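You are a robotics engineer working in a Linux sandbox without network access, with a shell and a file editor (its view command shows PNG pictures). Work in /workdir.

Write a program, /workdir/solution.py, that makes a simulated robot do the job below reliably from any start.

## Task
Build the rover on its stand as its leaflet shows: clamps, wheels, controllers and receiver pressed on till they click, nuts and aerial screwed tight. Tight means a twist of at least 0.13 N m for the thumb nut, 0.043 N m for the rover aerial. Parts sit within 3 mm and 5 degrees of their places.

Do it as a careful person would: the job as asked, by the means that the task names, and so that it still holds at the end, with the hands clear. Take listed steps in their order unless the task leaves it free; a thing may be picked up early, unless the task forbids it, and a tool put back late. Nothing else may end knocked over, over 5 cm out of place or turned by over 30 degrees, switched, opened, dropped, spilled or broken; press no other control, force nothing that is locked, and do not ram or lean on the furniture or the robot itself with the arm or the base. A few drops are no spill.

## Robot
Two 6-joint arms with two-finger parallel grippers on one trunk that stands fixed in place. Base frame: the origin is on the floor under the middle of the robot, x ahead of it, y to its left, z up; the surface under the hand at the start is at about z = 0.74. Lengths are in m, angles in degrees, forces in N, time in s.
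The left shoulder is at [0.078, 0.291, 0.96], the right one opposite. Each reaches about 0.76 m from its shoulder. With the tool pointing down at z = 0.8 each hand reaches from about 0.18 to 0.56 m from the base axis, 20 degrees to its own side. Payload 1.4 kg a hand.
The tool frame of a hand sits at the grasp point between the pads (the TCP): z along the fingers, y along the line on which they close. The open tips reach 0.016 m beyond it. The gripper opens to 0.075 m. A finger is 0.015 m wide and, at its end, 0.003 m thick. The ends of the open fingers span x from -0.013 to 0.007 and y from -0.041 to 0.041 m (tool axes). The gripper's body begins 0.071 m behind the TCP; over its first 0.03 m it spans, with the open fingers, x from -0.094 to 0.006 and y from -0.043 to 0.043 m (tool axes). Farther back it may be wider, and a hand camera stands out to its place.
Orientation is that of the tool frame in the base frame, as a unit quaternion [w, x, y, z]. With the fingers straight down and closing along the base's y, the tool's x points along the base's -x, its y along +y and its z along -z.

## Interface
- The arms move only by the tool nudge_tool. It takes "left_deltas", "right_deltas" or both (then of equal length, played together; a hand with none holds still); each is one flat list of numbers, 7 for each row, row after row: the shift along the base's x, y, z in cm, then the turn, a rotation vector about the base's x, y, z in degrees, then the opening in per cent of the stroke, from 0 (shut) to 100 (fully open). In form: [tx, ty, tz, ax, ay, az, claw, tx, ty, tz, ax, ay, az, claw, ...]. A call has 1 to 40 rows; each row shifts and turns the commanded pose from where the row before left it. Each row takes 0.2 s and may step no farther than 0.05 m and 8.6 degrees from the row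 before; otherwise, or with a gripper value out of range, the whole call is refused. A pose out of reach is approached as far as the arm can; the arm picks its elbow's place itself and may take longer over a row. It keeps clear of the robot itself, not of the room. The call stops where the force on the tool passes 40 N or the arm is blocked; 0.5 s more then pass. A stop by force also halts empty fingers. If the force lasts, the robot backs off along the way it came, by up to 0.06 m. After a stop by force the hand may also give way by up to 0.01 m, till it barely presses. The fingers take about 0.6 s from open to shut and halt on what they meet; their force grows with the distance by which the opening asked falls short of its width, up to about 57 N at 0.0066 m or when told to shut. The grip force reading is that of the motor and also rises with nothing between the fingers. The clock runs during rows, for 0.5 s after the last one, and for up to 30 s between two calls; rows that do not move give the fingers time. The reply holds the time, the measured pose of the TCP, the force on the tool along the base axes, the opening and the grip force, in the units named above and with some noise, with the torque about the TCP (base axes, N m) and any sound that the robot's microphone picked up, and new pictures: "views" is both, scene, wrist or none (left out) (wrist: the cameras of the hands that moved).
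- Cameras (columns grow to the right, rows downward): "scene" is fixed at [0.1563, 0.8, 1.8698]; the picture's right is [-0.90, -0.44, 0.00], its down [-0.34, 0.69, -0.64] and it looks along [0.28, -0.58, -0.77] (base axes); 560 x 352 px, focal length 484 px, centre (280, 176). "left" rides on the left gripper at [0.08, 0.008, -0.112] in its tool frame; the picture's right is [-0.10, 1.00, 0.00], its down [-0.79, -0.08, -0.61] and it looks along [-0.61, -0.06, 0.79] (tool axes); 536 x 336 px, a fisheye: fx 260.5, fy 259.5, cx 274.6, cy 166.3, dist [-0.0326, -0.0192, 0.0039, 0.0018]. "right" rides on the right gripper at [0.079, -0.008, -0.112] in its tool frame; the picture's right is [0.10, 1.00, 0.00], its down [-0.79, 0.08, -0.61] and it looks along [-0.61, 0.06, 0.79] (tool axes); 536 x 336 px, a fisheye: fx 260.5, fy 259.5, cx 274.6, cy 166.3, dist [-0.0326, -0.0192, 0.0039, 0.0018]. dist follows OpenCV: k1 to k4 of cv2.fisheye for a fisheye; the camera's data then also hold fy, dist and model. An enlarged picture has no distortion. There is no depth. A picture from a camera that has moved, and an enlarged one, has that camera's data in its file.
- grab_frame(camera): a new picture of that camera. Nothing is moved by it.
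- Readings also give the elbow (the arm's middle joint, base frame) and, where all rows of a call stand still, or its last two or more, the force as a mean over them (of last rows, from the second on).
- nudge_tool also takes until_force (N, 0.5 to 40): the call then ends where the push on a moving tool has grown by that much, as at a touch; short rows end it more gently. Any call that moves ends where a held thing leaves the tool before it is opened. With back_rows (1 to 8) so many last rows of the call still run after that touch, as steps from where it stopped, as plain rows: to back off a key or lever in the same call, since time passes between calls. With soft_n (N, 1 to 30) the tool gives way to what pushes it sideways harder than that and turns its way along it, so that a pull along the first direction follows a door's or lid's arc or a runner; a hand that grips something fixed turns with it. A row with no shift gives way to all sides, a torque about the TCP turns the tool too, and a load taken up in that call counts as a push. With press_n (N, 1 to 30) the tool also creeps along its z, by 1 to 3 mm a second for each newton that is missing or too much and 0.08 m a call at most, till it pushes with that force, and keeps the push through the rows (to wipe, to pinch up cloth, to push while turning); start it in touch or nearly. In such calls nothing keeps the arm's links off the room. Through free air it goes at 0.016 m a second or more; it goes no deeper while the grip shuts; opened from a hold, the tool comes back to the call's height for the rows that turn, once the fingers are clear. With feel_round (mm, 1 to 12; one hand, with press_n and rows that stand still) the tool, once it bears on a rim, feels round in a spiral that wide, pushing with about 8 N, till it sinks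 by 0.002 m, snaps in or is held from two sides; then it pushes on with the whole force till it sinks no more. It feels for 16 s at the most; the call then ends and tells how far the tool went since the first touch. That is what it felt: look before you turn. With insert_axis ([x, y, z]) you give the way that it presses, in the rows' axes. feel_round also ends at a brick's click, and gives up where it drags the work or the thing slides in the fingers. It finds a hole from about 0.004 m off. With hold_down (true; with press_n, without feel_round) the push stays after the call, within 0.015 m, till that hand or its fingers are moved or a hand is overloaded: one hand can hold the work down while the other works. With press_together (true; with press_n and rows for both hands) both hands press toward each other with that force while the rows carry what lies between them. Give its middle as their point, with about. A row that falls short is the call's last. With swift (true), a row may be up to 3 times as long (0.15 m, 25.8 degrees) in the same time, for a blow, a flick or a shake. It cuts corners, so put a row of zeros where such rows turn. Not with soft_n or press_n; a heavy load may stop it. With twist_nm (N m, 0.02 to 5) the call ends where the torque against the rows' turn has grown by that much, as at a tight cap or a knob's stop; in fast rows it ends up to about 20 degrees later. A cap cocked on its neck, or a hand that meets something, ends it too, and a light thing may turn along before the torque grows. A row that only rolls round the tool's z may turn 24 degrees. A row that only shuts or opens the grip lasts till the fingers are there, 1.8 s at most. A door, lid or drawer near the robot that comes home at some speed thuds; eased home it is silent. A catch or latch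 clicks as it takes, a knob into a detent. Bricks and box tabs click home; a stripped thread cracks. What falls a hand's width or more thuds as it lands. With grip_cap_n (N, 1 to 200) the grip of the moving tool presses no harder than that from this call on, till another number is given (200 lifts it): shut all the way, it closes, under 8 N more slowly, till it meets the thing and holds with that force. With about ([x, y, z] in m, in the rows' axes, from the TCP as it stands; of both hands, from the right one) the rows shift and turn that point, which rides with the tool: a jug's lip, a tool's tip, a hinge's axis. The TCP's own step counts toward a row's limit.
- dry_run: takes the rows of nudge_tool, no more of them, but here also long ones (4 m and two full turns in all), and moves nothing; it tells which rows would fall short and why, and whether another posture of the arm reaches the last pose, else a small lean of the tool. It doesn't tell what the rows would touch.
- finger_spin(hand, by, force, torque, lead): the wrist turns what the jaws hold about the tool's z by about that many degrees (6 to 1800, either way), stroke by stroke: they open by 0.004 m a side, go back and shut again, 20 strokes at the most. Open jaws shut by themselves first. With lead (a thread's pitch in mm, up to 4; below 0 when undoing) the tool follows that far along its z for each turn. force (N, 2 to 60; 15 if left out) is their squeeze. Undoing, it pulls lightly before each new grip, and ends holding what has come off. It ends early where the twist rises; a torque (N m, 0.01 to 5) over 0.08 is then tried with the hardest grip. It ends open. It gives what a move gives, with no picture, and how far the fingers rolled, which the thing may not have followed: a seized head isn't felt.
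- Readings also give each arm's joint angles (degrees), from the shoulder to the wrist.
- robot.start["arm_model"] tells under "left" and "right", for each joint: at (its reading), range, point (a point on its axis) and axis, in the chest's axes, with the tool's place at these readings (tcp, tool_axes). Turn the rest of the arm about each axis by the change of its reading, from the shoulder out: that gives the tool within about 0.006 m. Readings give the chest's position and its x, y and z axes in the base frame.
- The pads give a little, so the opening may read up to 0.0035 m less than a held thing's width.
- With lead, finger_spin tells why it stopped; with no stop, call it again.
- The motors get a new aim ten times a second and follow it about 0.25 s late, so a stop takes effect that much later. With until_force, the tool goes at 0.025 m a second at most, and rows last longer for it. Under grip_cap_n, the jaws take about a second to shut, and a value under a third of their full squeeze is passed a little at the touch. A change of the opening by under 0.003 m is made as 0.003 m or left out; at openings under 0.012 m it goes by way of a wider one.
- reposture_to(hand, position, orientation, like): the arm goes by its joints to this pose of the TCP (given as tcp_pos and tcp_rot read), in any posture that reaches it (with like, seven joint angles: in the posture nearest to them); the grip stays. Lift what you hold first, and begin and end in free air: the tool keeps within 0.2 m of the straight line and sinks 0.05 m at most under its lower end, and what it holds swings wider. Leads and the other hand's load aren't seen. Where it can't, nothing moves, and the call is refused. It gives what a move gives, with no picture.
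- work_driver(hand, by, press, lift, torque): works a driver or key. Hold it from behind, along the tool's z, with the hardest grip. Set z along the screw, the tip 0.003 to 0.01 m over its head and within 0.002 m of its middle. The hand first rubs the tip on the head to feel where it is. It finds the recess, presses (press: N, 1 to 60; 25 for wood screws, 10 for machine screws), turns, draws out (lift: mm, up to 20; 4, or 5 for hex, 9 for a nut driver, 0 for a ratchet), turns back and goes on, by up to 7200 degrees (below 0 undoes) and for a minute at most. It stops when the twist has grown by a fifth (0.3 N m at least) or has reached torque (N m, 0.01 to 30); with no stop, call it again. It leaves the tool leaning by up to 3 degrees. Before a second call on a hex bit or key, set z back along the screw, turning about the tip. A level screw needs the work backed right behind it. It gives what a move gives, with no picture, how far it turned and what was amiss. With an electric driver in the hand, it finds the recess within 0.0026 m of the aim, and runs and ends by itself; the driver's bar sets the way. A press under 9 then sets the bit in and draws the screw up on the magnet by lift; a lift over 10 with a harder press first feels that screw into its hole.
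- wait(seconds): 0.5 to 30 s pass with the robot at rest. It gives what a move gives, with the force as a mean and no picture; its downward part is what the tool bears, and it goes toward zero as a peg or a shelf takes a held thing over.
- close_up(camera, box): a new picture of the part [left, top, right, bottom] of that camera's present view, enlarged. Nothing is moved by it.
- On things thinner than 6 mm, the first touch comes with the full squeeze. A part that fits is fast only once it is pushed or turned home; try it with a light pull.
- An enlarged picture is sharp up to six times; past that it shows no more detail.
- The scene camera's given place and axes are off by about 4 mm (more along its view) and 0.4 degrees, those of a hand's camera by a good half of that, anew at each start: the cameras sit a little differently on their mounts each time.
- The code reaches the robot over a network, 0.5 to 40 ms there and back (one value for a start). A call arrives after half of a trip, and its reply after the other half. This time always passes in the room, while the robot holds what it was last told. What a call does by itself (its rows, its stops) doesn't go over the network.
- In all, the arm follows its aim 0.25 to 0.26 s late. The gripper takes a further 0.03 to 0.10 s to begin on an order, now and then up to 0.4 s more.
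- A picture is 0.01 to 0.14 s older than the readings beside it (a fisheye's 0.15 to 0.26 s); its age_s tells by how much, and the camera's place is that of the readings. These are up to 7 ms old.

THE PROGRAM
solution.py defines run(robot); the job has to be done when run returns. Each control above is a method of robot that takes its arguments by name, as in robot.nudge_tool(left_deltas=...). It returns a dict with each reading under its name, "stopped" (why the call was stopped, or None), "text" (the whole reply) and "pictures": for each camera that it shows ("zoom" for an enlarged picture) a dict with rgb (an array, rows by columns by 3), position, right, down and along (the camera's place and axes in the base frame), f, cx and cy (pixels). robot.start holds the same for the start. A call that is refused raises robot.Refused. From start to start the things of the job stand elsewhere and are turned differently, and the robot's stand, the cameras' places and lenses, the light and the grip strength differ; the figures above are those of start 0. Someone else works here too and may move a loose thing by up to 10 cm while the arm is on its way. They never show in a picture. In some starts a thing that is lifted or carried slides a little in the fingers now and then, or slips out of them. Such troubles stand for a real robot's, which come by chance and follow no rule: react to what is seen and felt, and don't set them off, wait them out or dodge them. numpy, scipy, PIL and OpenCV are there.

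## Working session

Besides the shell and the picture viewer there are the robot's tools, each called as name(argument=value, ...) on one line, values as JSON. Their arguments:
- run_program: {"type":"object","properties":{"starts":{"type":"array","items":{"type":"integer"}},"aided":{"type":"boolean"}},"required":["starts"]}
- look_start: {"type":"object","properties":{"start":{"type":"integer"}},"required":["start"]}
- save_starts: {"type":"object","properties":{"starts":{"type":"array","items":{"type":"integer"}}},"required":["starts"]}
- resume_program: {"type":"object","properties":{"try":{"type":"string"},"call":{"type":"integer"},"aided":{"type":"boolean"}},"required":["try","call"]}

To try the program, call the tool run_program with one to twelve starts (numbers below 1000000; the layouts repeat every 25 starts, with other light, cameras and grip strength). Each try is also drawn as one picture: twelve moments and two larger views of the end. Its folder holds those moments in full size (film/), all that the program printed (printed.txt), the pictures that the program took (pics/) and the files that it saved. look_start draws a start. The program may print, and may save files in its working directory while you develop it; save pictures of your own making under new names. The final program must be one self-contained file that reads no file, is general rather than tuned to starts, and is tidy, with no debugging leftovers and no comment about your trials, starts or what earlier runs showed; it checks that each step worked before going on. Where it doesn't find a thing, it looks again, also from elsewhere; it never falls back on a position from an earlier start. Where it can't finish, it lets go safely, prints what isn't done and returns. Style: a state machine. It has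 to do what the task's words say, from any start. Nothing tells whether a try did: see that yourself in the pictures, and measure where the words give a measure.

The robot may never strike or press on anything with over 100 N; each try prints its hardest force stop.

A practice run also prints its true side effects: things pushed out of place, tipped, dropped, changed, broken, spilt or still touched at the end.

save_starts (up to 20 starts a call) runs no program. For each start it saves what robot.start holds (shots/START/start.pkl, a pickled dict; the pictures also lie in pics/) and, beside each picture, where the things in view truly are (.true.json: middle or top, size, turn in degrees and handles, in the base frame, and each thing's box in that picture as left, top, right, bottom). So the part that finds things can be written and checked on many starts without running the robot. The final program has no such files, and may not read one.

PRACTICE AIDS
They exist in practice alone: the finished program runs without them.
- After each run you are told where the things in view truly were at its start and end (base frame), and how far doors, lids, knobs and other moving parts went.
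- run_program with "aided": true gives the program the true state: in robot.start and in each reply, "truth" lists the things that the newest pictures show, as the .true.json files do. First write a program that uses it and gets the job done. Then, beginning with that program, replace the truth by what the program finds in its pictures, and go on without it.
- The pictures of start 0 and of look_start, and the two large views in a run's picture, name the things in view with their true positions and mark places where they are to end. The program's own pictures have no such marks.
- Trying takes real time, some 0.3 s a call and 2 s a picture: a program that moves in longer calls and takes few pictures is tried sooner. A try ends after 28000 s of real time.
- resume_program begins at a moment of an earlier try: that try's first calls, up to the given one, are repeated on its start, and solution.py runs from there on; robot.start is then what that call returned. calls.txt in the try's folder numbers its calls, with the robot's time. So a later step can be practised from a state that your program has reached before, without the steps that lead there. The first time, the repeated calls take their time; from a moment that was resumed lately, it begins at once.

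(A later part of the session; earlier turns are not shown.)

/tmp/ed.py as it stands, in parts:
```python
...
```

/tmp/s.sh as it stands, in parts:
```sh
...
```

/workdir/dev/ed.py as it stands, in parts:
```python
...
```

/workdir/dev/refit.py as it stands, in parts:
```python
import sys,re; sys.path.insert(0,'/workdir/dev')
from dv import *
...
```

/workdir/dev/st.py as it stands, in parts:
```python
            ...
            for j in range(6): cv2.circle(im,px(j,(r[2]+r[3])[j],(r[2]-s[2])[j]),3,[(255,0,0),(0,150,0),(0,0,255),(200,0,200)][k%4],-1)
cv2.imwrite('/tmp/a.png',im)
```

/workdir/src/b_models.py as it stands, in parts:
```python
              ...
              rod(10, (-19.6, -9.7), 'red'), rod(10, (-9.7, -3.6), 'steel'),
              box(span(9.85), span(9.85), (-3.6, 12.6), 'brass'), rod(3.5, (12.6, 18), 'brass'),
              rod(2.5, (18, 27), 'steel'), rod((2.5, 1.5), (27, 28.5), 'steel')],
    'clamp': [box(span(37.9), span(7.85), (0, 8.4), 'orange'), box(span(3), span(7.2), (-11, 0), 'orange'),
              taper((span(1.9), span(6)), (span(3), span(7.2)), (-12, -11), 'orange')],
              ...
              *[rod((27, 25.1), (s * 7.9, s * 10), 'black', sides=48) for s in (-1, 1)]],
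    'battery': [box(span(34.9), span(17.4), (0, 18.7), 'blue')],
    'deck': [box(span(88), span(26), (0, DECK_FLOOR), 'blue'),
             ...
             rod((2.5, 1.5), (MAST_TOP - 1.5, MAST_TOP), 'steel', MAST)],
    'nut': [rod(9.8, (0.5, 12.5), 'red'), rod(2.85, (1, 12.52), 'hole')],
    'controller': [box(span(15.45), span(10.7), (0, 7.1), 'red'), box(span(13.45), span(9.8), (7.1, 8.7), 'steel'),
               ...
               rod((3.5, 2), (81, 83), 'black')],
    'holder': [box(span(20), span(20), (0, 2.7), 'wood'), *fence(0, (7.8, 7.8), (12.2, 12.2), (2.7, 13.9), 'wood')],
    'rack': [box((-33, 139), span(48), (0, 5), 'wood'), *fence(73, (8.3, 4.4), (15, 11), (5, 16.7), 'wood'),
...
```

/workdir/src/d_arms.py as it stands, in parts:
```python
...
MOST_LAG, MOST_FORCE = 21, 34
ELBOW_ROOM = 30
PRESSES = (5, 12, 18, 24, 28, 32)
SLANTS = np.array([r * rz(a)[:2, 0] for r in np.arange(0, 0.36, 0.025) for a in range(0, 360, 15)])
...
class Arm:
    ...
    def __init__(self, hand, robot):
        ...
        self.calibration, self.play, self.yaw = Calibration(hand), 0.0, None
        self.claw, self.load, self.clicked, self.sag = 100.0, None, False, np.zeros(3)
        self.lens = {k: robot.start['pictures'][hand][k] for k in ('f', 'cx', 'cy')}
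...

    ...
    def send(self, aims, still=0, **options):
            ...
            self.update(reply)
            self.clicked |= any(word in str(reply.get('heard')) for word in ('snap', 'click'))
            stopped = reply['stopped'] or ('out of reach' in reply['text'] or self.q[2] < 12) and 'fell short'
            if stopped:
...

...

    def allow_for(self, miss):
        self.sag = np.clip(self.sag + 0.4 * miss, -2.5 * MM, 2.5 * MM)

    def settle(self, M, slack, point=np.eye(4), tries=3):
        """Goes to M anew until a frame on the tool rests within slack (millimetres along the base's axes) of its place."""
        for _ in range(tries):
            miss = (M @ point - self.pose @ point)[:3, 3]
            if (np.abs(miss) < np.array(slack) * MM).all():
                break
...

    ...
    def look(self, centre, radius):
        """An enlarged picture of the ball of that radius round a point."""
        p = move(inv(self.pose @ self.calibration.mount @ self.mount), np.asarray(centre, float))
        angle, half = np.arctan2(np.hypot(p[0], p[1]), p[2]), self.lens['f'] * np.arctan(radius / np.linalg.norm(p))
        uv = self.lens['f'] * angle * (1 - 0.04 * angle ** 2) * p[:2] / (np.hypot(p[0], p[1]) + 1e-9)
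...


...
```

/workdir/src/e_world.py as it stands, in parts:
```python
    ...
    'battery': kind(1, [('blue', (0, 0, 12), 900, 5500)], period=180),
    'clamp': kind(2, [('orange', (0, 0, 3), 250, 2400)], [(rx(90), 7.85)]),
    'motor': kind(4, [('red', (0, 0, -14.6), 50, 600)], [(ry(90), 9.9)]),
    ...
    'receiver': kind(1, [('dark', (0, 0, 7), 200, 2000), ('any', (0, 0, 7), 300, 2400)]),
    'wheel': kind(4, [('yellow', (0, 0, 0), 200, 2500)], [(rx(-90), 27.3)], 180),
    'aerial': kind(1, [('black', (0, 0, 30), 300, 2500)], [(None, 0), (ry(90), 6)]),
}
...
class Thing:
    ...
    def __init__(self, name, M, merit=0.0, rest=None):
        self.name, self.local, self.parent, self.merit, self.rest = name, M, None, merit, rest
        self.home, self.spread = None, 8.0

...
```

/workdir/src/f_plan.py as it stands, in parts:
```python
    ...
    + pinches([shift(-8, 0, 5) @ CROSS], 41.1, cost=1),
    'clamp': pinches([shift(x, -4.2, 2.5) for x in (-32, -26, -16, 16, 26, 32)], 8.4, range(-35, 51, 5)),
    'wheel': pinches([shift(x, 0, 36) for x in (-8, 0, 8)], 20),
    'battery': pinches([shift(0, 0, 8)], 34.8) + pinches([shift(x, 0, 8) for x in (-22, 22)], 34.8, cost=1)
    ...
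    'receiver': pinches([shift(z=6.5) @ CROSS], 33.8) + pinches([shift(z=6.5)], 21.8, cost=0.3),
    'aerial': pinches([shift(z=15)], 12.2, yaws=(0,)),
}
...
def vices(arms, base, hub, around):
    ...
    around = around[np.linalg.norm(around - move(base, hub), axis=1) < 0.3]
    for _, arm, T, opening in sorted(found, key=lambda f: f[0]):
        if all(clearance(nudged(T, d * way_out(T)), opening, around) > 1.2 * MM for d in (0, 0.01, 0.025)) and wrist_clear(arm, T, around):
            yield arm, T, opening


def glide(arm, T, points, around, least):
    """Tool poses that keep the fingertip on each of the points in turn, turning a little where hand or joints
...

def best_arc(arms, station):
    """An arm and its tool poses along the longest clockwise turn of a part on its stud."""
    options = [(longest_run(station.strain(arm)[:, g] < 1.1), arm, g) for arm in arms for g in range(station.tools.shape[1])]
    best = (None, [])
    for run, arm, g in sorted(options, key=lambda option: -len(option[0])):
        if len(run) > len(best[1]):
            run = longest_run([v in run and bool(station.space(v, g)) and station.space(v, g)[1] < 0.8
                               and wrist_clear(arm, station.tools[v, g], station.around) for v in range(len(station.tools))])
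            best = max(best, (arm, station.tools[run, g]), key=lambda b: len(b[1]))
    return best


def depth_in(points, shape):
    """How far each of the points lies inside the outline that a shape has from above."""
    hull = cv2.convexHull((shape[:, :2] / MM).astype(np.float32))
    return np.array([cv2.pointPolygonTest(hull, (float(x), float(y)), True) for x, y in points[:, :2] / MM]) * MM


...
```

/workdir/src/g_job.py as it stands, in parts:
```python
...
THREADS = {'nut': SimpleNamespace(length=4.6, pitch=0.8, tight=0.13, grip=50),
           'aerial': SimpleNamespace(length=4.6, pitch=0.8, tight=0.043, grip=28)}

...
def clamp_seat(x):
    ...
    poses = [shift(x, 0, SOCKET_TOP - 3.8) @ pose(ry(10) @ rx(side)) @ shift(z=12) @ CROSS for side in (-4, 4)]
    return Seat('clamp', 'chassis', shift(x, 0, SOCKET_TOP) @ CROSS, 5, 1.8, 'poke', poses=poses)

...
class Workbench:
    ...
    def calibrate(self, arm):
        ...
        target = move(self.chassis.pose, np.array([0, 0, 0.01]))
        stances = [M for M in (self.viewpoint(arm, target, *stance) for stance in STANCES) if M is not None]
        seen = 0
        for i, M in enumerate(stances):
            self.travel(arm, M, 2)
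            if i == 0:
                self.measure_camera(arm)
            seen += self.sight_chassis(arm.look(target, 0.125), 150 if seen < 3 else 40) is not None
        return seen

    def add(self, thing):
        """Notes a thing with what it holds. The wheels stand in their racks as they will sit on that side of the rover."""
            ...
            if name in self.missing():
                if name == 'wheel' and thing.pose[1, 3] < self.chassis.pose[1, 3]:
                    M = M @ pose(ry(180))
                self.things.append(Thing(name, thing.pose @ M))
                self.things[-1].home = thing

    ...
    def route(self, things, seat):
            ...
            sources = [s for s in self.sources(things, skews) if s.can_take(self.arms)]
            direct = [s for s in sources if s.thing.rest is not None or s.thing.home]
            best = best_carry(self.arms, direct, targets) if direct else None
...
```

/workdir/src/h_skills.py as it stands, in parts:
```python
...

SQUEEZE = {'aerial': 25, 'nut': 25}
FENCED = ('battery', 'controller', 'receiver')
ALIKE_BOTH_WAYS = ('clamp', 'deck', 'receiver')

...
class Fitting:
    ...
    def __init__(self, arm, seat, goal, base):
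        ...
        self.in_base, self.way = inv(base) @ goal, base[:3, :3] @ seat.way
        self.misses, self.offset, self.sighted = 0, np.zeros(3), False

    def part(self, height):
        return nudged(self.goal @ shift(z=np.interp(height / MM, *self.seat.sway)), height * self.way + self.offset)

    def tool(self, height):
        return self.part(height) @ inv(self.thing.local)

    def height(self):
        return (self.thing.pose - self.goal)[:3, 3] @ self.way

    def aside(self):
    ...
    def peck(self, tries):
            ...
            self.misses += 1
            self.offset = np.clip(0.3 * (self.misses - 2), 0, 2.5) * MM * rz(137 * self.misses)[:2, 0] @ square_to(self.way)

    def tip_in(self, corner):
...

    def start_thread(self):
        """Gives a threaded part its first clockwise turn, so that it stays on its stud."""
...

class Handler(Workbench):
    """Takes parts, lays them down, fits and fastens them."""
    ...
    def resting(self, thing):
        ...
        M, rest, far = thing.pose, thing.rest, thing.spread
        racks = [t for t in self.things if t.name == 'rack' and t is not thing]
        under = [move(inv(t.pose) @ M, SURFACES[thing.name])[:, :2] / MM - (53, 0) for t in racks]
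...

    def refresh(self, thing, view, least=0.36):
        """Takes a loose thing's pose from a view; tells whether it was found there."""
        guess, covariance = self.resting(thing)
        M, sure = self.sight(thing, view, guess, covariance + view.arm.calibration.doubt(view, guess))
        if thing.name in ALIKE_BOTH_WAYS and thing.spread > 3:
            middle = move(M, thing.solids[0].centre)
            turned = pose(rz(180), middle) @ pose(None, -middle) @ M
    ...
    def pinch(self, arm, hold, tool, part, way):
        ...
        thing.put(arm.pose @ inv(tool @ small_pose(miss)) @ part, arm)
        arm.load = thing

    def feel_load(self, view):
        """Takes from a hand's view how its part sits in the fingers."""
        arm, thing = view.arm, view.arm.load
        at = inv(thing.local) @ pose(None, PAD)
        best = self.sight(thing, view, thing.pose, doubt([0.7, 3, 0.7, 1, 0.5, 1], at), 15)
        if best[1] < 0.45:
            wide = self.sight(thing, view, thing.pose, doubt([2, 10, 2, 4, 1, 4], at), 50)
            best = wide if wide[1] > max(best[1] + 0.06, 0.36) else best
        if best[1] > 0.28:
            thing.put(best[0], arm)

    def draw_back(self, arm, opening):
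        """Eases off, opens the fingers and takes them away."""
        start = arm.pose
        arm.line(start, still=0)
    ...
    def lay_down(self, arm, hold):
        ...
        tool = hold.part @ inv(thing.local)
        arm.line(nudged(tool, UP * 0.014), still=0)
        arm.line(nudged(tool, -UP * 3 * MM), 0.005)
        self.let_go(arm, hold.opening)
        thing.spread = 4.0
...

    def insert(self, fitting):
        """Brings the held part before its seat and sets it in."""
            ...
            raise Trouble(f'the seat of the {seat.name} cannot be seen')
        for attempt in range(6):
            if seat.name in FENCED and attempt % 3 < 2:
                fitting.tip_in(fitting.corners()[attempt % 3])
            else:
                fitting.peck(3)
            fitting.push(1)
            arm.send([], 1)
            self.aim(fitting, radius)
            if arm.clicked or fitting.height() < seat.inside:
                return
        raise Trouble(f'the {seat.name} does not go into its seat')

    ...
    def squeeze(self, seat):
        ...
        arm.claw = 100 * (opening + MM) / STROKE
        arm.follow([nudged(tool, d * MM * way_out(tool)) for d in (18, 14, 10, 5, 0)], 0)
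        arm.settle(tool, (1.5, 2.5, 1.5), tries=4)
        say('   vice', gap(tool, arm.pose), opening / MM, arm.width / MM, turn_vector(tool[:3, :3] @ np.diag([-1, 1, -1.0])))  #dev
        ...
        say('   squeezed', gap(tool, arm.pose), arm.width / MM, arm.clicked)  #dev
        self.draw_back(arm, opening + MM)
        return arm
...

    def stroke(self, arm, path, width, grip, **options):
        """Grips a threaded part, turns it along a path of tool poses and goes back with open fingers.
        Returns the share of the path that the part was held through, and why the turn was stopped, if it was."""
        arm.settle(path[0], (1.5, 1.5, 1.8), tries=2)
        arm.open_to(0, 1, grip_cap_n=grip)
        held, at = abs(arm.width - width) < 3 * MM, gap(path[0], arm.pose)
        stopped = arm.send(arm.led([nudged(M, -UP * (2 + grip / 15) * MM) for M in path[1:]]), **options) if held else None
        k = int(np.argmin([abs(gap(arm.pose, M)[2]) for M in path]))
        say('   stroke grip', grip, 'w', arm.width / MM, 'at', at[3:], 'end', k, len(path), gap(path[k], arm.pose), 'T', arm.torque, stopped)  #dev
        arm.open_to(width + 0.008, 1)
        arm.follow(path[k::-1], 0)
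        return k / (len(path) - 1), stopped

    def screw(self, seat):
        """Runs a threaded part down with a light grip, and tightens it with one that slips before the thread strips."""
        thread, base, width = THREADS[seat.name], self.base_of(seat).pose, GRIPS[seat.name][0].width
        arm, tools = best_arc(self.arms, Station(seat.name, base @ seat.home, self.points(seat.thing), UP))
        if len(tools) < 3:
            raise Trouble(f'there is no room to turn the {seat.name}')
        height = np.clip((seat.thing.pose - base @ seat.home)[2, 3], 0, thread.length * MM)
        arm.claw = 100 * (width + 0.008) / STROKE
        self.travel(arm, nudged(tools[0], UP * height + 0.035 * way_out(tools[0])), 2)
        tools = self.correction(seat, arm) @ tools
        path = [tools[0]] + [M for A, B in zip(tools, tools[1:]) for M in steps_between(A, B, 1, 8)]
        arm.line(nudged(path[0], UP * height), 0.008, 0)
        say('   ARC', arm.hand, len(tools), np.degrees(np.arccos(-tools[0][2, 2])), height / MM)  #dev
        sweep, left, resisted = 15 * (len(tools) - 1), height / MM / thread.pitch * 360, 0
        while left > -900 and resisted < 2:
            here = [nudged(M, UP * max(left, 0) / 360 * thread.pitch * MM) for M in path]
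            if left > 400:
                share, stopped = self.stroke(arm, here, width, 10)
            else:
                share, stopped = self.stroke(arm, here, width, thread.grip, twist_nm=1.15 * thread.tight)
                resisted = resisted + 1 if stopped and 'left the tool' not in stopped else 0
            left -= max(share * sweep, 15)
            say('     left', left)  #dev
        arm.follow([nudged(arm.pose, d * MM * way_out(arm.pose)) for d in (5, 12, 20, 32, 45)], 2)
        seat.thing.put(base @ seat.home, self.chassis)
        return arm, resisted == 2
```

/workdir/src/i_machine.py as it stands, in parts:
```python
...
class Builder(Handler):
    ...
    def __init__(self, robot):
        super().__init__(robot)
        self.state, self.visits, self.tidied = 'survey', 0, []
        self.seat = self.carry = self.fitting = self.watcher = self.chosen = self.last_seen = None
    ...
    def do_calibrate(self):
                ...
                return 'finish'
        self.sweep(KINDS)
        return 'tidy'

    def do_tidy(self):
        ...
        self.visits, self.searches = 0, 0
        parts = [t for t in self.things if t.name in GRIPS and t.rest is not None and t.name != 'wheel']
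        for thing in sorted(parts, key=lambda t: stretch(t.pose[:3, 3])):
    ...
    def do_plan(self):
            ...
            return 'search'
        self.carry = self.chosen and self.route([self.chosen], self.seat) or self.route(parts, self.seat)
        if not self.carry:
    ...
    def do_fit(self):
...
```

```bash
cd /workdir; grep -E "found (rack|chassis|wheel)" runs/025_start33/log.txt; for k in 6 7 8 9; do W=120 /tmp/s.sh 025 33 $k "STATE|ROUTE|TROUBLE|SKIP" | tr '\n' ';' | sed 's/\[[0-9]* [0-9]*s\] //g; s/ wheel//g; s/STATE //g'; echo; done; cat runs/025_start33/printed.txt
```

```text
[13 6s]    found chassis [ 601.99 -136.12  772.94] 0.72
[13 6s]    found rack [562.04 175.33 740.35] 0.7
[13 6s]    found rack [ 549.42 -430.49  740.35] 0.66
plan 6;ROUTE right 20.0 staged 1.43 [ 548.7 -401.13 773.72];inspect 6;plan 6;ROUTE right 20.0 staged 1.43 [ 548.89 -401.25 778.44];take 6;stage 6;plan 6;ROUTE right 20.0 1.26 [320.66 82.15 769.29];inspect 6;plan 6;ROUTE right 20.0 1.26 [319.31 80.93 769.24];take 6;fit 6;check 6;fasten 6;check 6;accept 6;choose 6;
plan 7;ROUTE right 20.0 1.0 [ 551.33 -453.11 773.52];inspect 7;plan 7;ROUTE right 20.0 1.0 [ 554.91 -452.64 778.37];take 7;fit 7;check 7;fasten 7;check 7;accept 7;choose 7;
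plan 8;ROUTE left 20.0 1.05 [562.28 149.45 772.74];inspect 8;plan 8;ROUTE left 20.0 1.05 [558.58 146.38 772.51];take 8;fit 8;check 8;fasten 8;check 8;accept 8;choose 8;
plan 9;finish 9;SKIPPED 9;choose 9;
SKIPPED 9 wheel
The rover is built.
```

```bash
cd /workdir; W=140 /tmp/s.sh 025 32 5 "STATE|aim|advance|pushed|MISFIT|press|heard|TROUBLE|grip|stopped" | head -60; cat runs/025_start32/printed.txt
```

```text
[366 540s] STATE plan 5 clamp
[366 540s] STATE inspect 5 clamp
[369 553s] STATE plan 5 clamp
[369 553s] STATE take 5 clamp
[372 558s] STATE search 5 clamp
[374 561s] STATE plan 5 clamp
[374 561s] STATE inspect 5 clamp
[376 564s] STATE plan 5 clamp
[376 564s] STATE take 5 clamp
[381 572s] grip 7.8 for 8.4 [-0.29 -0.31 -0.26 1.14 -0.42 1.16]
[384 575s] STATE stage 5 clamp
[391 587s] STATE plan 5 clamp
[391 587s] STATE inspect 5 clamp
[394 596s] STATE plan 5 clamp
[394 596s] STATE take 5 clamp
[399 604s] grip 7.8 for 8.4 [-0.18 0.13 0.07 0.25 0.15 0.7 ]
[402 607s] STATE fit 5 clamp
[404 614s] aim 41.1 [ 5.36 -0.2 0. ] room 24.91 6.22
[406 617s] aim 13.13 [4.61 1.89 0. ] room 23.27 6.69
[411 622s] advance 2.9 [ 0.49 -0.4 0. ]
[412 624s] advance 1.76 [1.14 0.19 0. ]
[413 624s] pushed (3,) 1.92 [1.59 0.65 0. ]
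[416 627s] advance 1.83 [0.13 0.76 0. ]
[417 629s] advance 1.81 [0.53 0.93 0. ]
[418 630s] pushed (3,) 1.85 [0.81 1.32 0. ]
[421 632s] advance 1.81 [0.07 0.46 0. ]
[422 634s] advance 1.8 [0.22 0.45 0. ]
[423 635s] pushed (3,) 1.52 [0.66 0.82 0. ]
[426 636s] aim 1.65 [2.01 0.84 0. ] room 22.18 6.61
[429 641s] STATE check 5 clamp
[430 641s] MISFIT clamp [ 2.77 -0.81 7.51] 33.07 0.66
[430 641s] STATE fasten 5 clamp
[436 656s] press [ 0. 0. -12.] 0.0 [ 0.07 -0.21 -0.1 0.75 1.08 11.55] [5.1 1.8 8.6]
[437 659s] press [ 0. 0. -18.] 0.0 [ 0.09 -0.33 0.09 1.09 1.1 11.3 ] [-2. -0.3 7.6]
[438 662s] press [ 0. 0. -24.] 0.0 [ 0.03 -0.11 -0.05 1.39 1.81 10.99] [-3. -1. 9.1]
[439 664s] press [ 0. 0. -28.] 0.0 [ 0.17 -0.42 -0.06 1.47 2.06 10.92] [1.4 0.9 9.2]
[440 667s] press [ 0. 0. -32.] 0.0 [ 0.09 -0.2 -0.17 1.78 2.12 10.86] [-5.4 -0.6 7.1]
[443 670s] STATE check 5 clamp
[444 670s] MISFIT clamp [ 3.12 -0.48 4.6 ] 3.52 0.54
[444 670s] STATE fasten 5 clamp
[453 688s] press [ 0. 0. -12.] 0.0 [ 0.13 -0.2 0.16 2.14 0.87 10.53] [0.6 0.3 8.1]
[454 690s] press [ 0. 0. -18.] 0.0 [ 0.19 -0.35 0.18 2.22 1.07 10.62] [3.5 0.1 9. ]
[455 693s] press [ 0. 0. -24.] 0.0 [ 0.06 -0.05 0.14 2.31 1.17 10.56] [-1.8 -1.3 8.2]
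[456 695s] press [ 0. 0. -28.] 0.0 [-0.13 -0.21 0.24 2.44 1.22 10.48] [-0.5 -0.6 9. ]
[457 698s] press [ 0. 0. -32.] 0.0 [ 0.05 -0.41 0.12 2.44 1.63 10.63] [2.3 0.3 8.7]
[460 702s] STATE check 5 clamp
[461 702s] MISFIT clamp [4.21 0.18 0.67] 8.71 0.61
[461 702s] STATE fasten 5 clamp
[470 719s] press [ 0. 0. -12.] 0.0 [ -0.27 2.87 -0.18 -11.3 -0.57 -8.46] [7.6 1.5 0.4]
[473 723s] STATE check 5 clamp
[474 723s] MISFIT clamp [ 3.17 -6.12 16.39] 3.76 0.72
[474 723s] STATE fasten 5 clamp
[481 740s] press [ 0. 0. -12.] 0.0 [ 0.34 0.36 0.19 0.3 1.27 11.45] [ 1.1 -0.2 9.4]
[482 743s] press [ 0. 0. -18.] 0.0 [ 0.36 0.2 0.14 0.39 1.26 11.42] [-2.8 -1.5 7.7]
[483 746s] press [ 0. 0. -24.] 0.0 [ 0.51 0.23 0.29 0.01 1.59 10.84] [-3.9 -1.6 9. ]
[484 748s] press [ 0. 0. -28.] 0.0 [0.2 0.76 0.11 0.04 0.93 9.55] [2.3 0.2 9.1]
[485 750s] press [ 0. 0. -32.] 0.0 [ 0.52 0.79 -0.12 -0.27 1.05 9.4 ] [-3.2 -2.6 7.3]
[488 754s] STATE check 5 clamp
[489 754s] MISFIT clamp [0.01 0.16 1.85] 0.88 0.86
[489 754s] STATE accept 5 clamp
Setback: the clamp does not go into its seat
The clamp is in its place, but it was not felt or heard to go home.
The rover is built.
```

```bash
cd /workdir; python - <<'E'
import re,glob,collections
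D=collections.defaultdict(list)
for f in sorted(glob.glob('runs/02[345]_start*/log.txt')):
    last=None;name=None;adv=None
    for l in open(f):
        m=re.search(r'STATE (\w+) (\d+) (\w+)',l)
        if m:
            if m[1]=='fit': name=m[3];last=None
            elif m[1]!='check': name=None
        if name:
            m=re.search(r'aim (\S+) \[\s*(\S+)\s+(\S+)\s+(\S+?)\s*\]',l)
            if m: last=(float(m[1]),(float(m[2])**2+float(m[3])**2+float(m[4])**2)**.5)
            m=re.search(r'MISFIT \w+ \[(.*)\] (\S+)',l)
            if m and last: D[name].append(f"{last[0]:.1f}/{last[1]:.1f}>{float(m[2]):.0f}"); name=None
for k,v in D.items(): print(k,' '.join(v))
E
```

```text
battery 0.6/1.1>1 1.0/0.7>2 1.3/0.7>0 1.5/1.3>1 1.4/0.8>1 1.7/0.8>0
deck 0.2/0.4>0 0.2/0.8>0 0.6/0.4>0 0.5/0.7>0 0.3/0.4>0 0.9/1.4>0
nut 0.3/1.3>0 -1.1/2.0>1 0.5/1.4>0 0.7/0.7>1 0.5/0.6>0 0.5/0.9>0 0.4/1.1>0 1.2/1.2>1 0.4/0.2>1 0.0/1.0>1 -0.7/4.3>0 0.2/1.5>0
controller 1.2/0.8>1 -0.9/2.6>10 1.3/0.3>1 1.0/0.1>2 1.5/0.3>2 1.5/0.3>2 1.3/0.4>2 1.6/1.4>1 1.3/0.3>1 1.3/0.3>2 1.3/0.3>1 1.3/0.4>1
receiver -0.7/2.3>0 0.8/1.9>1 2.2/1.6>1 1.1/0.8>1 2.2/1.4>0 2.3/1.8>0
motor -0.0/0.9>0 0.3/1.2>0 0.5/1.7>1 1.0/0.2>0 0.3/0.5>0 -0.9/1.1>1 0.3/0.4>0 -1.3/1.2>1 -0.2/1.2>0 -1.3/1.2>1 0.3/0.5>1 0.0/0.1>1 0.7/0.6>2 0.5/0.4>0 0.5/0.8>0 0.9/0.2>1 0.5/0.2>0 0.4/0.9>0 0.5/0.1>0 0.2/0.6>0 0.1/0.8>1 -0.3/1.2>1 0.2/0.7>1 0.3/0.4>1
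clamp -2.5/0.8>2 -2.6/1.2>3 -2.4/0.1>3 -2.8/1.6>2 -1.9/0.5>2 -2.0/0.8>2 -0.5/1.6>2 1.6/2.2>33 -2.7/1.3>2 -2.7/1.2>2 -2.6/0.4>3 0.6/1.6>2
wheel -1.7/1.1>1 -1.9/3.6>0 -0.8/1.5>1 -1.0/3.4>0 -2.4/1.2>1 -1.4/1.4>0 -0.1/2.9>1 -1.1/0.9>1 -0.7/1.2>1 -1.6/2.6>1 -1.4/1.9>1 -0.7/2.2>0 -1.0/0.9>0 -1.3/0.5>1 -1.4/2.1>1 -0.8/1.2>0 -1.6/0.6>0 -0.3/2.2>1 -0.9/1.5>0 -2.6/1.7>1 -1.9/1.4>1 -1.0/1.4>1 -1.1/3.3>1
aerial -9.6/7.8>2 -0.8/1.7>1 0.0/2.9>13 -0.8/2.2>0
```

```bash
cd /workdir; cat > /tmp/e1.py <<'E'
import sys; sys.path.insert(0,'/workdir/dev')
from ed import edit
edit('b_models.py',
 ("box(span(9.85), span(9.85), (-3.6, 12.6), 'brass'), rod(3.5, (12.6, 18), 'brass'),\n              rod(2.5, (18, 27), 'steel')",
  "box(span(9.7), span(9.7), (-3.6, 12.85), 'brass'), rod(3.5, (12.85, 18.1), 'brass'),\n              rod(2.5, (18.1, 27), 'steel')"),
 (("    'clamp': [box(","    'battery': [box"),
  """    'clamp': [box(span(38), span(8.1), (0, 8.9), 'orange'), box(span(3.05), span(7.1), (-10.8, 0), 'orange'),
              taper((span(1.85), span(5.9)), (span(3.05), span(7.1)), (-12, -10.8), 'orange')],
    'wheel': [rod(27.5, span(7.9), 'black', sides=48), rod(19.45, span(9.82), 'yellow', sides=36),
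              rod(2.6, (-9.84, -5), 'hole'), *[rod((26.6, 25.65), (s * 7.9, s * 9.8), 'black', sides=48) for s in (-1, 1)]],
"""),
 (("    'nut': [rod(","    'holder':"),
  """    'nut': [rod(9.8, (0.5, 12.6), 'red'), rod(2.8, (1, 12.62), 'hole')],
    'controller': [box(span(15.45), span(10.75), (0, 7.4), 'red'), box(span(13.45), span(9.8), (7.4, 8.7), 'steel'),
                   *[box(span(0.47, 3.71 * k), span(9.8), (8.7, 16.1), 'steel') for k in np.arange(-3.5, 4)]],
    'receiver': [box(span(16.9), span(10.9), (0, 13.55), 'dark'), box((-14.95, 6), span(9), (13.55, 13.57), 'white')],
    'aerial': [rod(6.3, (0, 28.7), 'black'), rod((6.3, 4.25), (28.7, 34.2), 'black'), rod((4.25, 3.5), (34.2, 77.6), 'black'),
               rod((3.5, 2.35), (77.6, 80), 'black')],
"""))
edit('e_world.py',
 ("[(rx(90), 7.85)]","[(rx(90), 8.1)]"),
 ("[(rx(-90), 27.3)], 180)","[(rx(-90), 27.3)])"),
 ("(ry(90), 6)]","(ry(90), 6.3)]"),
 ("self.home, self.spread = None, 8.0","self.home, self.gripped, self.spread = None, None, 8.0"))
edit('d_arms.py',
 ("ELBOW_ROOM = 30\n","ELBOW_ROOM, ELBOW_STEADY = 30, 55\n"),
 ("    def allow_for(self, miss):",
  '''    def come_to_rest(self):
        """Stretched far out, an arm goes on moving after its call has ended; this waits until it stands."""
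        for _ in range(4 if self.q[2] < ELBOW_STEADY else 0):
            before = self.read
            self.send([], 1)
            if np.abs(gap(before, self.read)[3:]).max() < 1:
                break

    def allow_for(self, miss):'''),
 ("        for _ in range(tries):\n            miss =","        for _ in range(tries):\n            self.come_to_rest()\n            miss ="),
 ('''round a point."""\n''','''round a point."""\n        self.come_to_rest()\n'''),
 ("            self.clicked |= any(word in str(reply.get('heard')) for word in ('snap', 'click'))\n",
  "            self.clicked |= any(word in str(reply.get('heard')) for word in ('snap', 'click'))\n"
  "            self.popped |= 'pop' in str(reply.get('heard'))\n"),
 ("self.claw, self.load, self.clicked, self.sag = 100.0, None, False, np.zeros(3)",
  "self.claw, self.load, self.sag, self.clicked, self.popped = 100.0, None, np.zeros(3), False, False"))
edit('f_plan.py',
 ("pinches([shift(x, -4.2, 2.5) for x in (-32, -26, -16, 16, 26, 32)], 8.4,","pinches([shift(x, -4.45, 2.5) for x in (-32, -26, -16, 16, 26, 32)], 8.9,"),
 ("for x in (-8, 0, 8)], 20),","for x in (-8, 0, 8)], 19.6),"),
 ("pinches([shift(z=15)], 12.2, yaws=(0,)),","pinches([shift(z=15)], 12.6, yaws=(0,)) + pinches([shift(-2.5, 0, 12)], 12.6, range(35, 56, 5), 2, (0,)),"),
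 (("    for _, arm, T, opening in sorted(found, key=lambda f: f[0]):\n        if all(clearance(nudged(T, d * way_out(T)), opening","def glide"),
  '''    for errors in ((-2.5 * MM, 2.5 * MM), (0,)):
        for _, arm, T, opening in sorted(found, key=lambda f: f[0]):
            trials = (nudged(T, d * way_out(T) + error * base[:3, 0]) for d in (0, 0.01, 0.025) for error in errors)
            if all(clearance(M, opening, around) > 1.2 * MM - abs(errors[0]) / 3 for M in trials) and wrist_clear(arm, T, around):
                yield arm, T, opening


'''),
 (("def best_arc(arms, station):","def depth_in"),
  '''def best_arc(arms, station):
    """An arm and its tool poses along the longest clockwise turn of a part on its stud, if it can with a well bent elbow."""
    best = (None, [])
    for elbow in (ELBOW_STEADY + 5, ELBOW_STEADY - 8, 0):
        options = [(longest_run((station.strain(arm)[:, g] < 1.1) & (arm.joints(station.tools[:, g])[:, 2] > elbow)), arm, g)
                   for arm in arms for g, grip in enumerate(GRIPS[station.name]) if grip.cost < 1]
        for run, arm, g in sorted(options, key=lambda option: -len(option[0])):
            if len(run) > len(best[1]):
                run = longest_run([v in run and bool(station.space(v, g)) and station.space(v, g)[1] < 0.8
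                                   and wrist_clear(arm, station.tools[v, g], station.around) for v in range(len(station.tools))])
                best = max(best, (arm, station.tools[run, g]), key=lambda b: len(b[1]))
        if len(best[1]) > 4:
            break
    return best


'''))
edit('g_job.py',
 ("'aerial': SimpleNamespace(length=4.6,","'aerial': SimpleNamespace(length=3.5,"),
 ("@ CROSS, 5, 1.8, 'poke'","@ CROSS, 5, 0.9, 'poke'"),
 (("        stances = [M for M in (self.viewpoint","        return seen"),
  '''        seen = 0
        for stance in STANCES:
            M = self.viewpoint(arm, target, *stance)
            if M is not None:
                self.travel(arm, M, 2)
                if not arm.calibration.sights:
                    self.measure_camera(arm)
                seen += self.sight_chassis(arm.look(target, 0.125), 150 if seen < 3 else 40) is not None
'''),
 (("                if name == 'wheel' and thing.pose","                self.things[-1].home"),
  '''                turn = 180 if name == 'wheel' and thing.pose[1, 3] < self.chassis.pose[1, 3] else 0
                self.things.append(Thing(name, thing.pose @ M @ pose(ry(turn)), rest=pose(M[:3, :3], UP * M[2, 3])))
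'''),
 ("if s.thing.rest is not None or s.thing.home]","if s.thing.rest is not None]"))
edit('h_skills.py',
 ("        self.misses, self.offset, self.sighted = 0, np.zeros(3), False\n",
  '''        self.misses, self.offset, self.sighted = 0, np.zeros(3), False

    def sight_line(self):
        """The direction across the way in along which the camera looks, and so tells places worst."""
        ray = (self.goal - self.arm.pose @ self.arm.mount)[:3, 3]
        ray -= self.way * (ray @ self.way)
        return ray / np.linalg.norm(ray)

    def entered(self):
        return -5 * MM < self.height() < self.seat.inside
'''),
 ("            self.offset = np.clip(0.3 * (self.misses - 2), 0, 2.5) * MM * rz(137 * self.misses)[:2, 0] @ square_to(self.way)\n",
  '''            line = self.sight_line()
            axes = np.array([1.6 * line, 0.7 * np.cross(self.way, line)])
            self.offset = np.clip(0.35 * (self.misses - 1), 0, 2.5) * MM * rz(137 * self.misses)[:2, 0] @ axes
'''),
 (("    def start_thread(self):","class Handler"),
  '''    def caught(self):
        """Whether a threaded part sits over its stud: leaned on from two sides, it stays where it is."""
        start, line, places = self.arm.pose, self.sight_line(), []
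        for side in (1, -1):
            self.arm.lean_on(start, 1.5 * side * line - 1.5 * UP, self.thing.pose[:3, 3], steps=4, still=0)
            places.append(self.thing.pose[:3, 3])
        middle = nudged(start, np.mean(places, axis=0) - move(start @ self.thing.local, np.zeros(3)))
        self.arm.lean_on(middle, -UP, self.thing.pose[:3, 3], still=0)
        say('     caught', (places[0] - places[1]) / MM, self.height() / MM, self.aside() / MM)  #dev
        return abs((places[0] - places[1]) @ line) < 5 * MM

    def start_thread(self):
        """Gives a threaded part its first clockwise turn, with a light grip; tells whether it then sits on its stud."""
        arm = self.arm
        if not self.caught():
            return False
        arm.popped = False
        arm.open_to(0, 1, grip_cap_n=LIGHT_GRIP)
        axis, start = pose(None, self.thing.pose[:3, 3]), arm.pose
        arm.follow([nudged(axis @ pose(rz(-a)) @ inv(axis) @ start, -2.5 * MM * UP) for a in range(5, FIRST_TURN + 1, 5)])
        if arm.popped and not self.caught():
            arm.open_to(0, 1, grip_cap_n=SQUEEZE[self.thing.name])
            return False
        return True


'''),
 ("SQUEEZE = {'aerial': 25, 'nut': 25}\n","SQUEEZE = {'aerial': 25, 'nut': 25}\nLIGHT_GRIP = 10\n"),
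 (("        racks = [t for t","    def refresh"),
  '''        racks = [t for t in self.things if t.name == 'rack' and t not in (thing, thing.home)]
        under = [move(inv(t.pose) @ M, SURFACES[thing.name])[:, :2] / MM - (53, 0) for t in racks]
        if rest is None or any((np.abs(p) < (86, 48)).all(1).any() for p in under):
            return M, doubt([2, 2, far / 2 + 1, far, far, 2.5], level(M))
        M = pose(rz(heading((M @ inv(rest))[:, 0])), (*M[:2, 3], TABLE + rest[2, 3])) @ pose(rest[:3, :3])
        height = 0.7 + 3 * np.linalg.norm((M - self.chassis.pose)[:3, 3])
        return M, doubt([0.4, 0.4, far / 2 + 1, far, far, height], level(M))

'''),
 ('''whether it was found there."""\n        guess, covariance''',
  '''whether it was found there."""
        if thing.name == 'aerial' and thing.home and self.refresh(thing.home, view):
            thing.put(thing.home.pose @ thing.rest)
            thing.spread = 1.0
        guess, covariance'''),
 ("        arm.load = thing\n","        arm.load, thing.gripped = thing, thing.local\n"),
 (("    def feel_load(self, view):","    def draw_back"),
  '''    def feel_load(self, view):
        """Takes from a hand's view how its part sits in the fingers: as it was gripped, unless it has plainly slid."""
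        arm, thing = view.arm, view.arm.load
        at, pitch = inv(thing.gripped) @ pose(None, PAD), 1 if thing.name in THREADS else 3
        best = self.sight(thing, view, arm.pose @ thing.gripped, doubt([0.7, pitch, 0.7, 1, 0.5, 1], at), 15)
        for sigmas, tries, below, gain in (([1.2, 6, 1.2, 2.5, 0.7, 2.5], 20, 0.85, 0.04), ([2, 10, 2, 4, 1, 4], 50, 0.45, 0.06)):
            if best[1] < below:
                slid = self.sight(thing, view, thing.pose, doubt(sigmas, at), tries)
                if slid[1] > max(best[1] + gain, 0.36):
                    best, thing.gripped = slid, inv(arm.pose) @ slid[0]
        if best[1] > 0.28:
            thing.put(best[0], arm)

'''),
 (("        arm.line(nudged(tool, UP * 0.014), still=0)\n","        self.let_go(arm, hold.opening)"),
  '''        for _ in range(4):
            arm.line(nudged(tool, UP * 0.015), still=0)
            arm.settle(nudged(tool, UP * 0.015), (1, 1, 3), thing.local, tries=3 if thing.home else 0)
            arm.line(nudged(tool, -UP * 3 * MM), 0.005)
            if gap(tool, arm.pose)[5] < 4:
                break
'''),
 (("        for attempt in range(6):\n            if seat.name in FENCED","        raise Trouble(f'the {seat.name} does not go"),
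  '''        for attempt in range(6):
            if seat.name in FENCED and attempt % 3 < 2:
                fitting.tip_in(fitting.corners()[attempt % 3])
            else:
                fitting.peck(3)
            fitting.push(1)
            arm.send([], 1)
            self.aim(fitting, radius)
            if arm.clicked or fitting.entered() and (self.secure(fitting, radius) or attempt > 2 and seat.finish == 'click'):
                return
'''),
 ("    def insert(self, fitting):",
  '''    def secure(self, fitting, radius):
        """Makes sure of a part that seems to have entered its seat, before the fingers leave it; tells whether it has."""
        arm, finish = fitting.arm, fitting.seat.finish
        if finish == 'click':
            arm.press(arm.pose, -fitting.way, fitting.thing.pose[:3, 3])
        if finish == 'click' and not arm.clicked or finish == 'screw' and not fitting.start_thread():
            self.aim(fitting, radius)
            return False
        return True

    def insert(self, fitting):'''),
 (("        arm.follow([nudged(tool, d * MM * way_out(tool)) for d in (18, 14, 10, 5, 0)], 0)\n","        self.draw_back(arm, opening + MM)"),
  '''        arm.line(nudged(tool, 0.019 * way_out(tool)), still=0)
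        arm.settle(nudged(tool, 0.019 * way_out(tool)), (1.2, 2, 3))
        arm.follow([nudged(tool, d * MM * way_out(tool)) for d in (15, 10, 5, 0)], 0)
        arm.settle(tool, (1.5, 2.5, 1.5), tries=4)
        say('   vice', gap(tool, arm.pose), opening / MM, arm.width / MM, turn_vector(tool[:3, :3] @ np.diag([-1, 1, -1.0])))  #dev
        if gap(tool, arm.pose)[5] < 5.5:
            arm.open_to(opening - 0.02, 6, grip_cap_n=200)
        say('   squeezed', gap(tool, arm.pose), arm.width / MM, arm.clicked)  #dev
'''),
 (("    def stroke(self",None),
  '''    def stroke(self, arm, path, width, grip, **options):
        """Grips a threaded part, turns it along a path of tool poses and goes back with open fingers. Returns the
        share of the path that it got through and why it was stopped, if it was; or None if the hand has strayed."""
        arm.settle(path[0], (1.5, 1.5, 1.8), tries=2)
        arm.open_to(0, 1, grip_cap_n=grip)
        held = abs(arm.width - width) < 3 * MM
        at = gap(path[0], arm.pose)  #dev
        stopped = arm.send(arm.led([nudged(M, -UP * (2 + grip / 15) * MM) for M in path[1:]]), **options) if held else None
        k = int(np.argmin([abs(gap(arm.pose, M)[2]) for M in path]))
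        say('   stroke grip', grip, 'w', arm.width / MM, 'at', at[3:], 'end', k, len(path), gap(path[k], arm.pose), 'T', arm.torque, stopped)  #dev
        arm.open_to(width + 0.008, 1)
        if not held or np.abs(gap(path[k], arm.pose)[3:]).max() > 9:
            return None
        arm.follow(path[k::-1], 0)
        return k / (len(path) - 1), stopped

    def screw(self, seat):
        """Runs a threaded part down with a light grip, and tightens it with one that slips before the thread strips.
        A hand that strays comes anew, for a shorter arc. Returns the arm, and whether the part resisted twice running."""
        thread, base, width = THREADS[seat.name], self.base_of(seat).pose, GRIPS[seat.name][0].width
        arm, arc = best_arc(self.arms, Station(seat.name, base @ seat.home, self.points(seat.thing), UP))
        if len(arc) < 3:
            raise Trouble(f'there is no room to turn the {seat.name}')
        rise = UP * thread.pitch * MM / 360
        left, resisted = np.clip((seat.thing.pose - base @ seat.home)[2, 3], 0, thread.length * MM) / rise[2], 0
        for attempt in range(4):
            trim = min(attempt, (len(arc) - 3) // 2)
            arm.claw = 100 * (width + 0.008) / STROKE
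            self.travel(arm, nudged(arc[trim], max(left, 0) * rise + 0.035 * way_out(arc[trim])), 2)
            tools = self.correction(seat, arm) @ arc[trim:len(arc) - trim]
            path = np.array([tools[0]] + [M for A, B in zip(tools, tools[1:]) for M in steps_between(A, B, 1, 8)])
            arm.line(nudged(path[0], max(left, 0) * rise + 0.01 * way_out(path[0])), 0.008, 0)
            arm.settle(nudged(path[0], max(left, 0) * rise + 0.01 * way_out(path[0])), (2, 2, 3))
            arm.line(nudged(path[0], max(left, 0) * rise), 0.005, 0)
            say('   ARC', arm.hand, len(tools), np.degrees(np.arccos(-tools[0][2, 2])), left * rise[2] / MM, arm.joints(tools)[:, 2].min())  #dev
            while left > -900 and resisted < 2:
                options = {'twist_nm': 1.15 * thread.tight} if left <= 400 else {}
                turned = self.stroke(arm, nudged(path, max(left, 0) * rise), width, thread.grip if options else LIGHT_GRIP, **options)
                if not turned:
                    break
                share, stopped = turned
                resisted = resisted + 1 if options and stopped and 'left the tool' not in stopped else 0
                left -= max(share * 15 * (len(tools) - 1), 15)
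                say('     left', left)  #dev
            arm.follow([nudged(arm.pose, d * MM * way_out(arm.pose)) for d in (5, 12, 20, 32, 45)], 2)
            if turned:
                break
        seat.thing.put(base @ nudged(seat.home, max(left, 0) * rise * (resisted < 2)), self.chassis)
        return arm, resisted == 2
'''))
edit('i_machine.py',
 ("        if seat.finish == 'click' and not arm.clicked:\n            arm.press(arm.pose, -fitting.way, fitting.thing.pose[:3, 3])\n        if seat.finish == 'screw':\n            fitting.start_thread()\n",""),
 ("t.rest is not None and t.name != 'wheel']","t.rest is not None and not t.home]"),
 ("lying = all(t.rest is not None for t in parts)","lying = all(t.rest is not None and not t.home for t in parts)"),
 ("        self.carry = self.chosen and self.route([self.chosen], self.seat) or self.route(parts, self.seat)\n",
  "        this_side = [t for t in parts if (t.pose - self.chassis.pose)[1, 3] * self.seat.way[1] > 0]\n"
  "        choices = [[self.chosen] if self.chosen else [], this_side, parts]\n"
  "        self.carry = next(filter(None, (self.route(choice, self.seat) for choice in choices if choice)), None)\n"),
 ("        self.sweep(KINDS)\n","        self.sweep(KINDS)\n        self.ready = True\n"),
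 ("        if min(len(arm.calibration.sights) for arm in self.arms) < 4:\n            return 'survey'","        if not self.ready:\n            return 'survey'"),
 ("self.state, self.visits, self.tidied = 'survey', 0, []","self.state, self.ready, self.visits, self.tidied = 'survey', False, 0, []"))
E
python /tmp/e1.py && python dev/build.py /tmp/sol.py && python -m pyflakes /tmp/sol.py 2>&1 | head; python -c "import sys; sys.path.insert(0,'/tmp'); import sol; print('ok')"; cat dev/plan.py
```

```text
python3.13: No module named pyflakes
ok
from harness import *
from i_machine import *
import g_job
builtins.say=lambda *a:None
class Fake:
    def __init__(s,n): s.start=pickle.load(open(f'/workdir/shots/{n}/start.pkl','rb'))
def world(n):
    cks=sorted(glob.glob(f'/workdir/runs/{os.environ.get("RUN","020")}_start{n}/ck/*_choose.pkl'))
    if cks:
        w=pickle.load(open(cks[0],'rb'))
        for a in w.arms: a.tried=[]; a.adrift=False
        return w
    f=f'/tmp/world{n}.pkl'
    if os.path.exists(f): return pickle.load(open(f,'rb'))
    w=Builder(Fake(n)); w.park=lambda a:None
    rgb,ff,c,P=pickle.load(open(sorted(glob.glob(f'/workdir/runs/*_start{n}/overview.pkl'))[-1],'rb'))
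    g_job.overview=lambda r:View(rgb,ff,c,P); builtins.keep=lambda *a:None
    t0=time.time(); w.look_from_above(); print('survey',time.time()-t0,w.missing()); del w.park; w.robot=None
    for a in w.arms: a.robot=None
    pickle.dump(w,open(f,'wb')); return w
def desc(T): return f"lean{np.degrees(np.arccos(-T[2,2])):3.0f} az{heading(T[:,2]):4.0f}"
def frc(a,T,push,pt):
    F=[(f,a.straightest(T,push,pt,f)) for f in PRESSES]; F=[(f,np.linalg.norm(np.cross(v,push))/f) for f,(v,e) in F if e<=0.7] or [(0,0)]
    return f'{max([0]+[f for f,s in F if s<0.01])}/{F[-1][0]}N@{F[-1][1]:.2f}'
def bd(w,t):
    d=best_drag(w.arms,t,w.points(t),w.later_points(t)); print('   force',d and d[2]); return d and (d[0],d[1][0],d[1][-1])
def tidy(w):
    tried=[]
    while 1:
        t0=time.time()
        parts=[t for t in w.things if t.name in GRIPS and t.rest is not None and t.name!='wheel']
        t=next((t for t in sorted(parts,key=lambda t:stretch(t.pose[:3,3])) if tried.count(t.name)<4 and w.awkward(t)),None)
        if t is None: print(f'tidy done {time.time()-t0:.1f}s'); return
        tried.append(t.name); d=bd(w,t)
        print(f' TIDY {t.name} {np.round(t.pose[:2,3]*1000)} {time.time()-t0:.1f}s',d and f'{d[0].hand[0]} {desc(d[1])} {desc(d[2])} {np.round((d[2]-d[1])[:2,3]*1000)}',flush=True)
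        if d: t.put(nudged(t.pose,(d[2]-d[1])[:3,3]))
        else: tried+=[t.name]*4
if __name__=='__main__':
  for n in sys.argv[1:]:
    w=world(int(n)); print('start',n,w.chassis.pose[:2,3]*1000)
    w.seats=leaflet()
    for p in w.seats[:int(os.environ.get('UPTO',99))]:
        t0=time.time(); line=''; ts=w.loose(p.name)
        if not ts: print(p.name,'missing'); continue
        for k in range(4):
            c=w.route(ts,p)
            if c is None:
                t=ts[0]; d=bd(w,t); line+=f' DRAG{t.pose[:2,3]*1000}'
                if d is None: line+=' NONE'; break
                t.put(nudged(t.pose,(d[2]-d[1])[:3,3])); line+=f' {d[0].hand[0]} {desc(d[1])} {(d[2]-d[1])[:2,3]*1000}'; continue
            t=c.take.thing; ts=[t]
            line+=f" | {c.arm.hand[0]} w{c.take.width*1000:.0f} {desc(c.take.tool)} > {desc(c.leave.tool)} {'stage' if c.staged else 'fit'} {c.cost:.1f}"
            t.put(c.leave.part); t.home=None; t.rest=KINDS[t.name].rests[0]
            if not c.staged: break
        t.put(w.base_of(p).pose@p.home,w.chassis)
        p.done=True
        if p.name=='deck': w.frame.append(t)
        if p.finish=='squeeze':
            t1=time.time(); t.put(w.chassis.pose@nudged(p.home,MM*p.way),w.chassis); hub=p.home[:3,3]+11*MM*p.way
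            V=list(itertools.islice(vices(w.arms,w.chassis.pose,hub,w.points()),3))
            for a,T,o in V[:1]:
                L=inv(w.chassis.pose)@T
                line+=f' VICE{len(V)} {a.hand[0]} {desc(T)} yaw{heading(T[:,1])-90:.0f} tilt{np.degrees(T[2,1]):.0f} o{o*1000:.0f} at{np.round((move(L,np.array([0,0,.016]))-hub)*1000)} room{a.room(T):.0f} {time.time()-t1:.1f}s'
            if not V: line+=' NOVICE'
            t.put(w.chassis.pose@p.home,w.chassis)
        if p.finish in('poke','click','squeeze'):
            way=w.chassis.pose[:3,:3]@p.way; pt=t.pose[:3,3]+way*(move(pose(t.pose[:3,:3]),SURFACES[t.name])@way).max()
            k=next(pokes(w.arms,pt,-way,w.points(t),26),None); line+=' poke '+(f'{k[0].hand[0]} {desc(k[1])} {frc(*k,-way,pt)}' if k else 'NONE')
            if c and p.finish=='click': line+=' hand '+frc(c.arm,c.leave.tool,-way,t.pose[:3,3])
        if p.finish=='screw':
            a,T=best_arc(w.arms,Station(p.name,t.pose,w.points(t),UP)); line+=f' arc {a and a.hand[0]} {15*len(T)-15} {len(T) and desc(T[0])}'
        print(f'{p.name:10s}{time.time()-t0:4.1f}s',line,flush=True)
```

```bash
cd /workdir; cat > /tmp/e2.py <<'E'
import sys; sys.path.insert(0,'/workdir/dev')
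from ed import edit
edit('h_skills.py',
 ("1.5 * side * line - 1.5 * UP","2 * side * line - UP"),
 (("        if finish == 'click' and not arm.clicked or finish == 'screw'","    def insert"),
  '''        if finish == 'screw' and not fitting.start_thread():
            arm.line(nudged(arm.pose, UP * (fitting.seat.rim + 0.004 - fitting.height())), 0.004, 2)
        elif finish != 'click' or arm.clicked:
            return True
        self.aim(fitting, radius)
        return False

'''))
E
python /tmp/e2.py; ls pics | head -30; ls runs/025_start30/tr/*controller.jpg runs/025_start36/tr/*controller.jpg | tr '\n' ' ' | cut -c1-1500
```

```text
runs/025_start30/tr/0063_controller.jpg runs/025_start30/tr/0065_controller.jpg runs/025_start30/tr/0123_controller.jpg runs/025_start30/tr/0372_controller.jpg runs/025_start30/tr/0375_controller.jpg runs/025_start30/tr/0383_controller.jpg runs/025_start30/tr/0385_controller.jpg runs/025_start30/tr/0387_controller.jpg runs/025_start30/tr/0398_controller.jpg runs/025_start30/tr/0406_controller.jpg runs/025_start30/tr/0406x_controller.jpg runs/025_start30/tr/0406xx_controller.jpg runs/025_start30/tr/0408_controller.jpg runs/025_start30/tr/0411_controller.jpg runs/025_start30/tr/0417_controller.jpg runs/025_start30/tr/0419_controller.jpg runs/025_start30/tr/0421_controller.jpg runs/025_start30/tr/0433_controller.jpg runs/025_start30/tr/0441_controller.jpg runs/025_start30/tr/0441x_controller.jpg runs/025_start30/tr/0441xx_controller.jpg runs/025_start36/tr/0367_controller.jpg runs/025_start36/tr/0370_controller.jpg runs/025_start36/tr/0377_controller.jpg runs/025_start36/tr/0379_controller.jpg runs/025_start36/tr/0381_controller.jpg runs/025_start36/tr/0393_controller.jpg runs/025_start36/tr/0405_controller.jpg runs/025_start36/tr/0413_controller.jpg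 runs/025_start36/tr/0421_controller.jpg runs/025_start36/tr/0423_controller.jpg runs/025_start36/tr/0426_controller.jpg runs/025_start36/tr/0433_controller.jpg runs/025_start36/tr/0435_controller.jpg runs/025_start36/tr/0437_controller.jpg runs/025_start36/tr/0449_controller.jpg runs/025_start36/tr/0461_controller.jpg runs/025_start
```

```bash
cd /workdir; cat > /tmp/crop.py <<'E'
import sys; sys.path.insert(0,'/workdir/dev')
from harness import *
from i_machine import *
ims=[]
for f in sys.argv[2:]:
    t=pickle.load(open(f.replace('.jpg','.pkl'),'rb')); v=View(t['rgb'],t['f'],t['centre'],t['pose'])
    name=f.split('_')[-1].split('.')[0]
    uv=v.pixel(move(t['fit'],SURFACES[name])); c=uv.mean(0); h=np.ptp(uv,axis=0).max()*0.7
    im=Image.fromarray(t['rgb']).crop((int(c[0]-h),int(c[1]-h),int(c[0]+h),int(c[1]+h))).resize((320,320),Image.LANCZOS).rotate(180); ims.append(im)
n=int(sys.argv[1]); W=Image.new('RGB',(320*n,320*((len(ims)+n-1)//n)))
for i,im in enumerate(ims): W.paste(im,(320*(i%n),320*(i//n)))
W.save('/tmp/a.png')
E
python /tmp/crop.py 4 runs/025_start30/tr/{0375,0406,0411,0441}_controller.jpg runs/025_start36/tr/{0370,0421,0426,0461}_controller.jpg
```

```text
(no output)
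```

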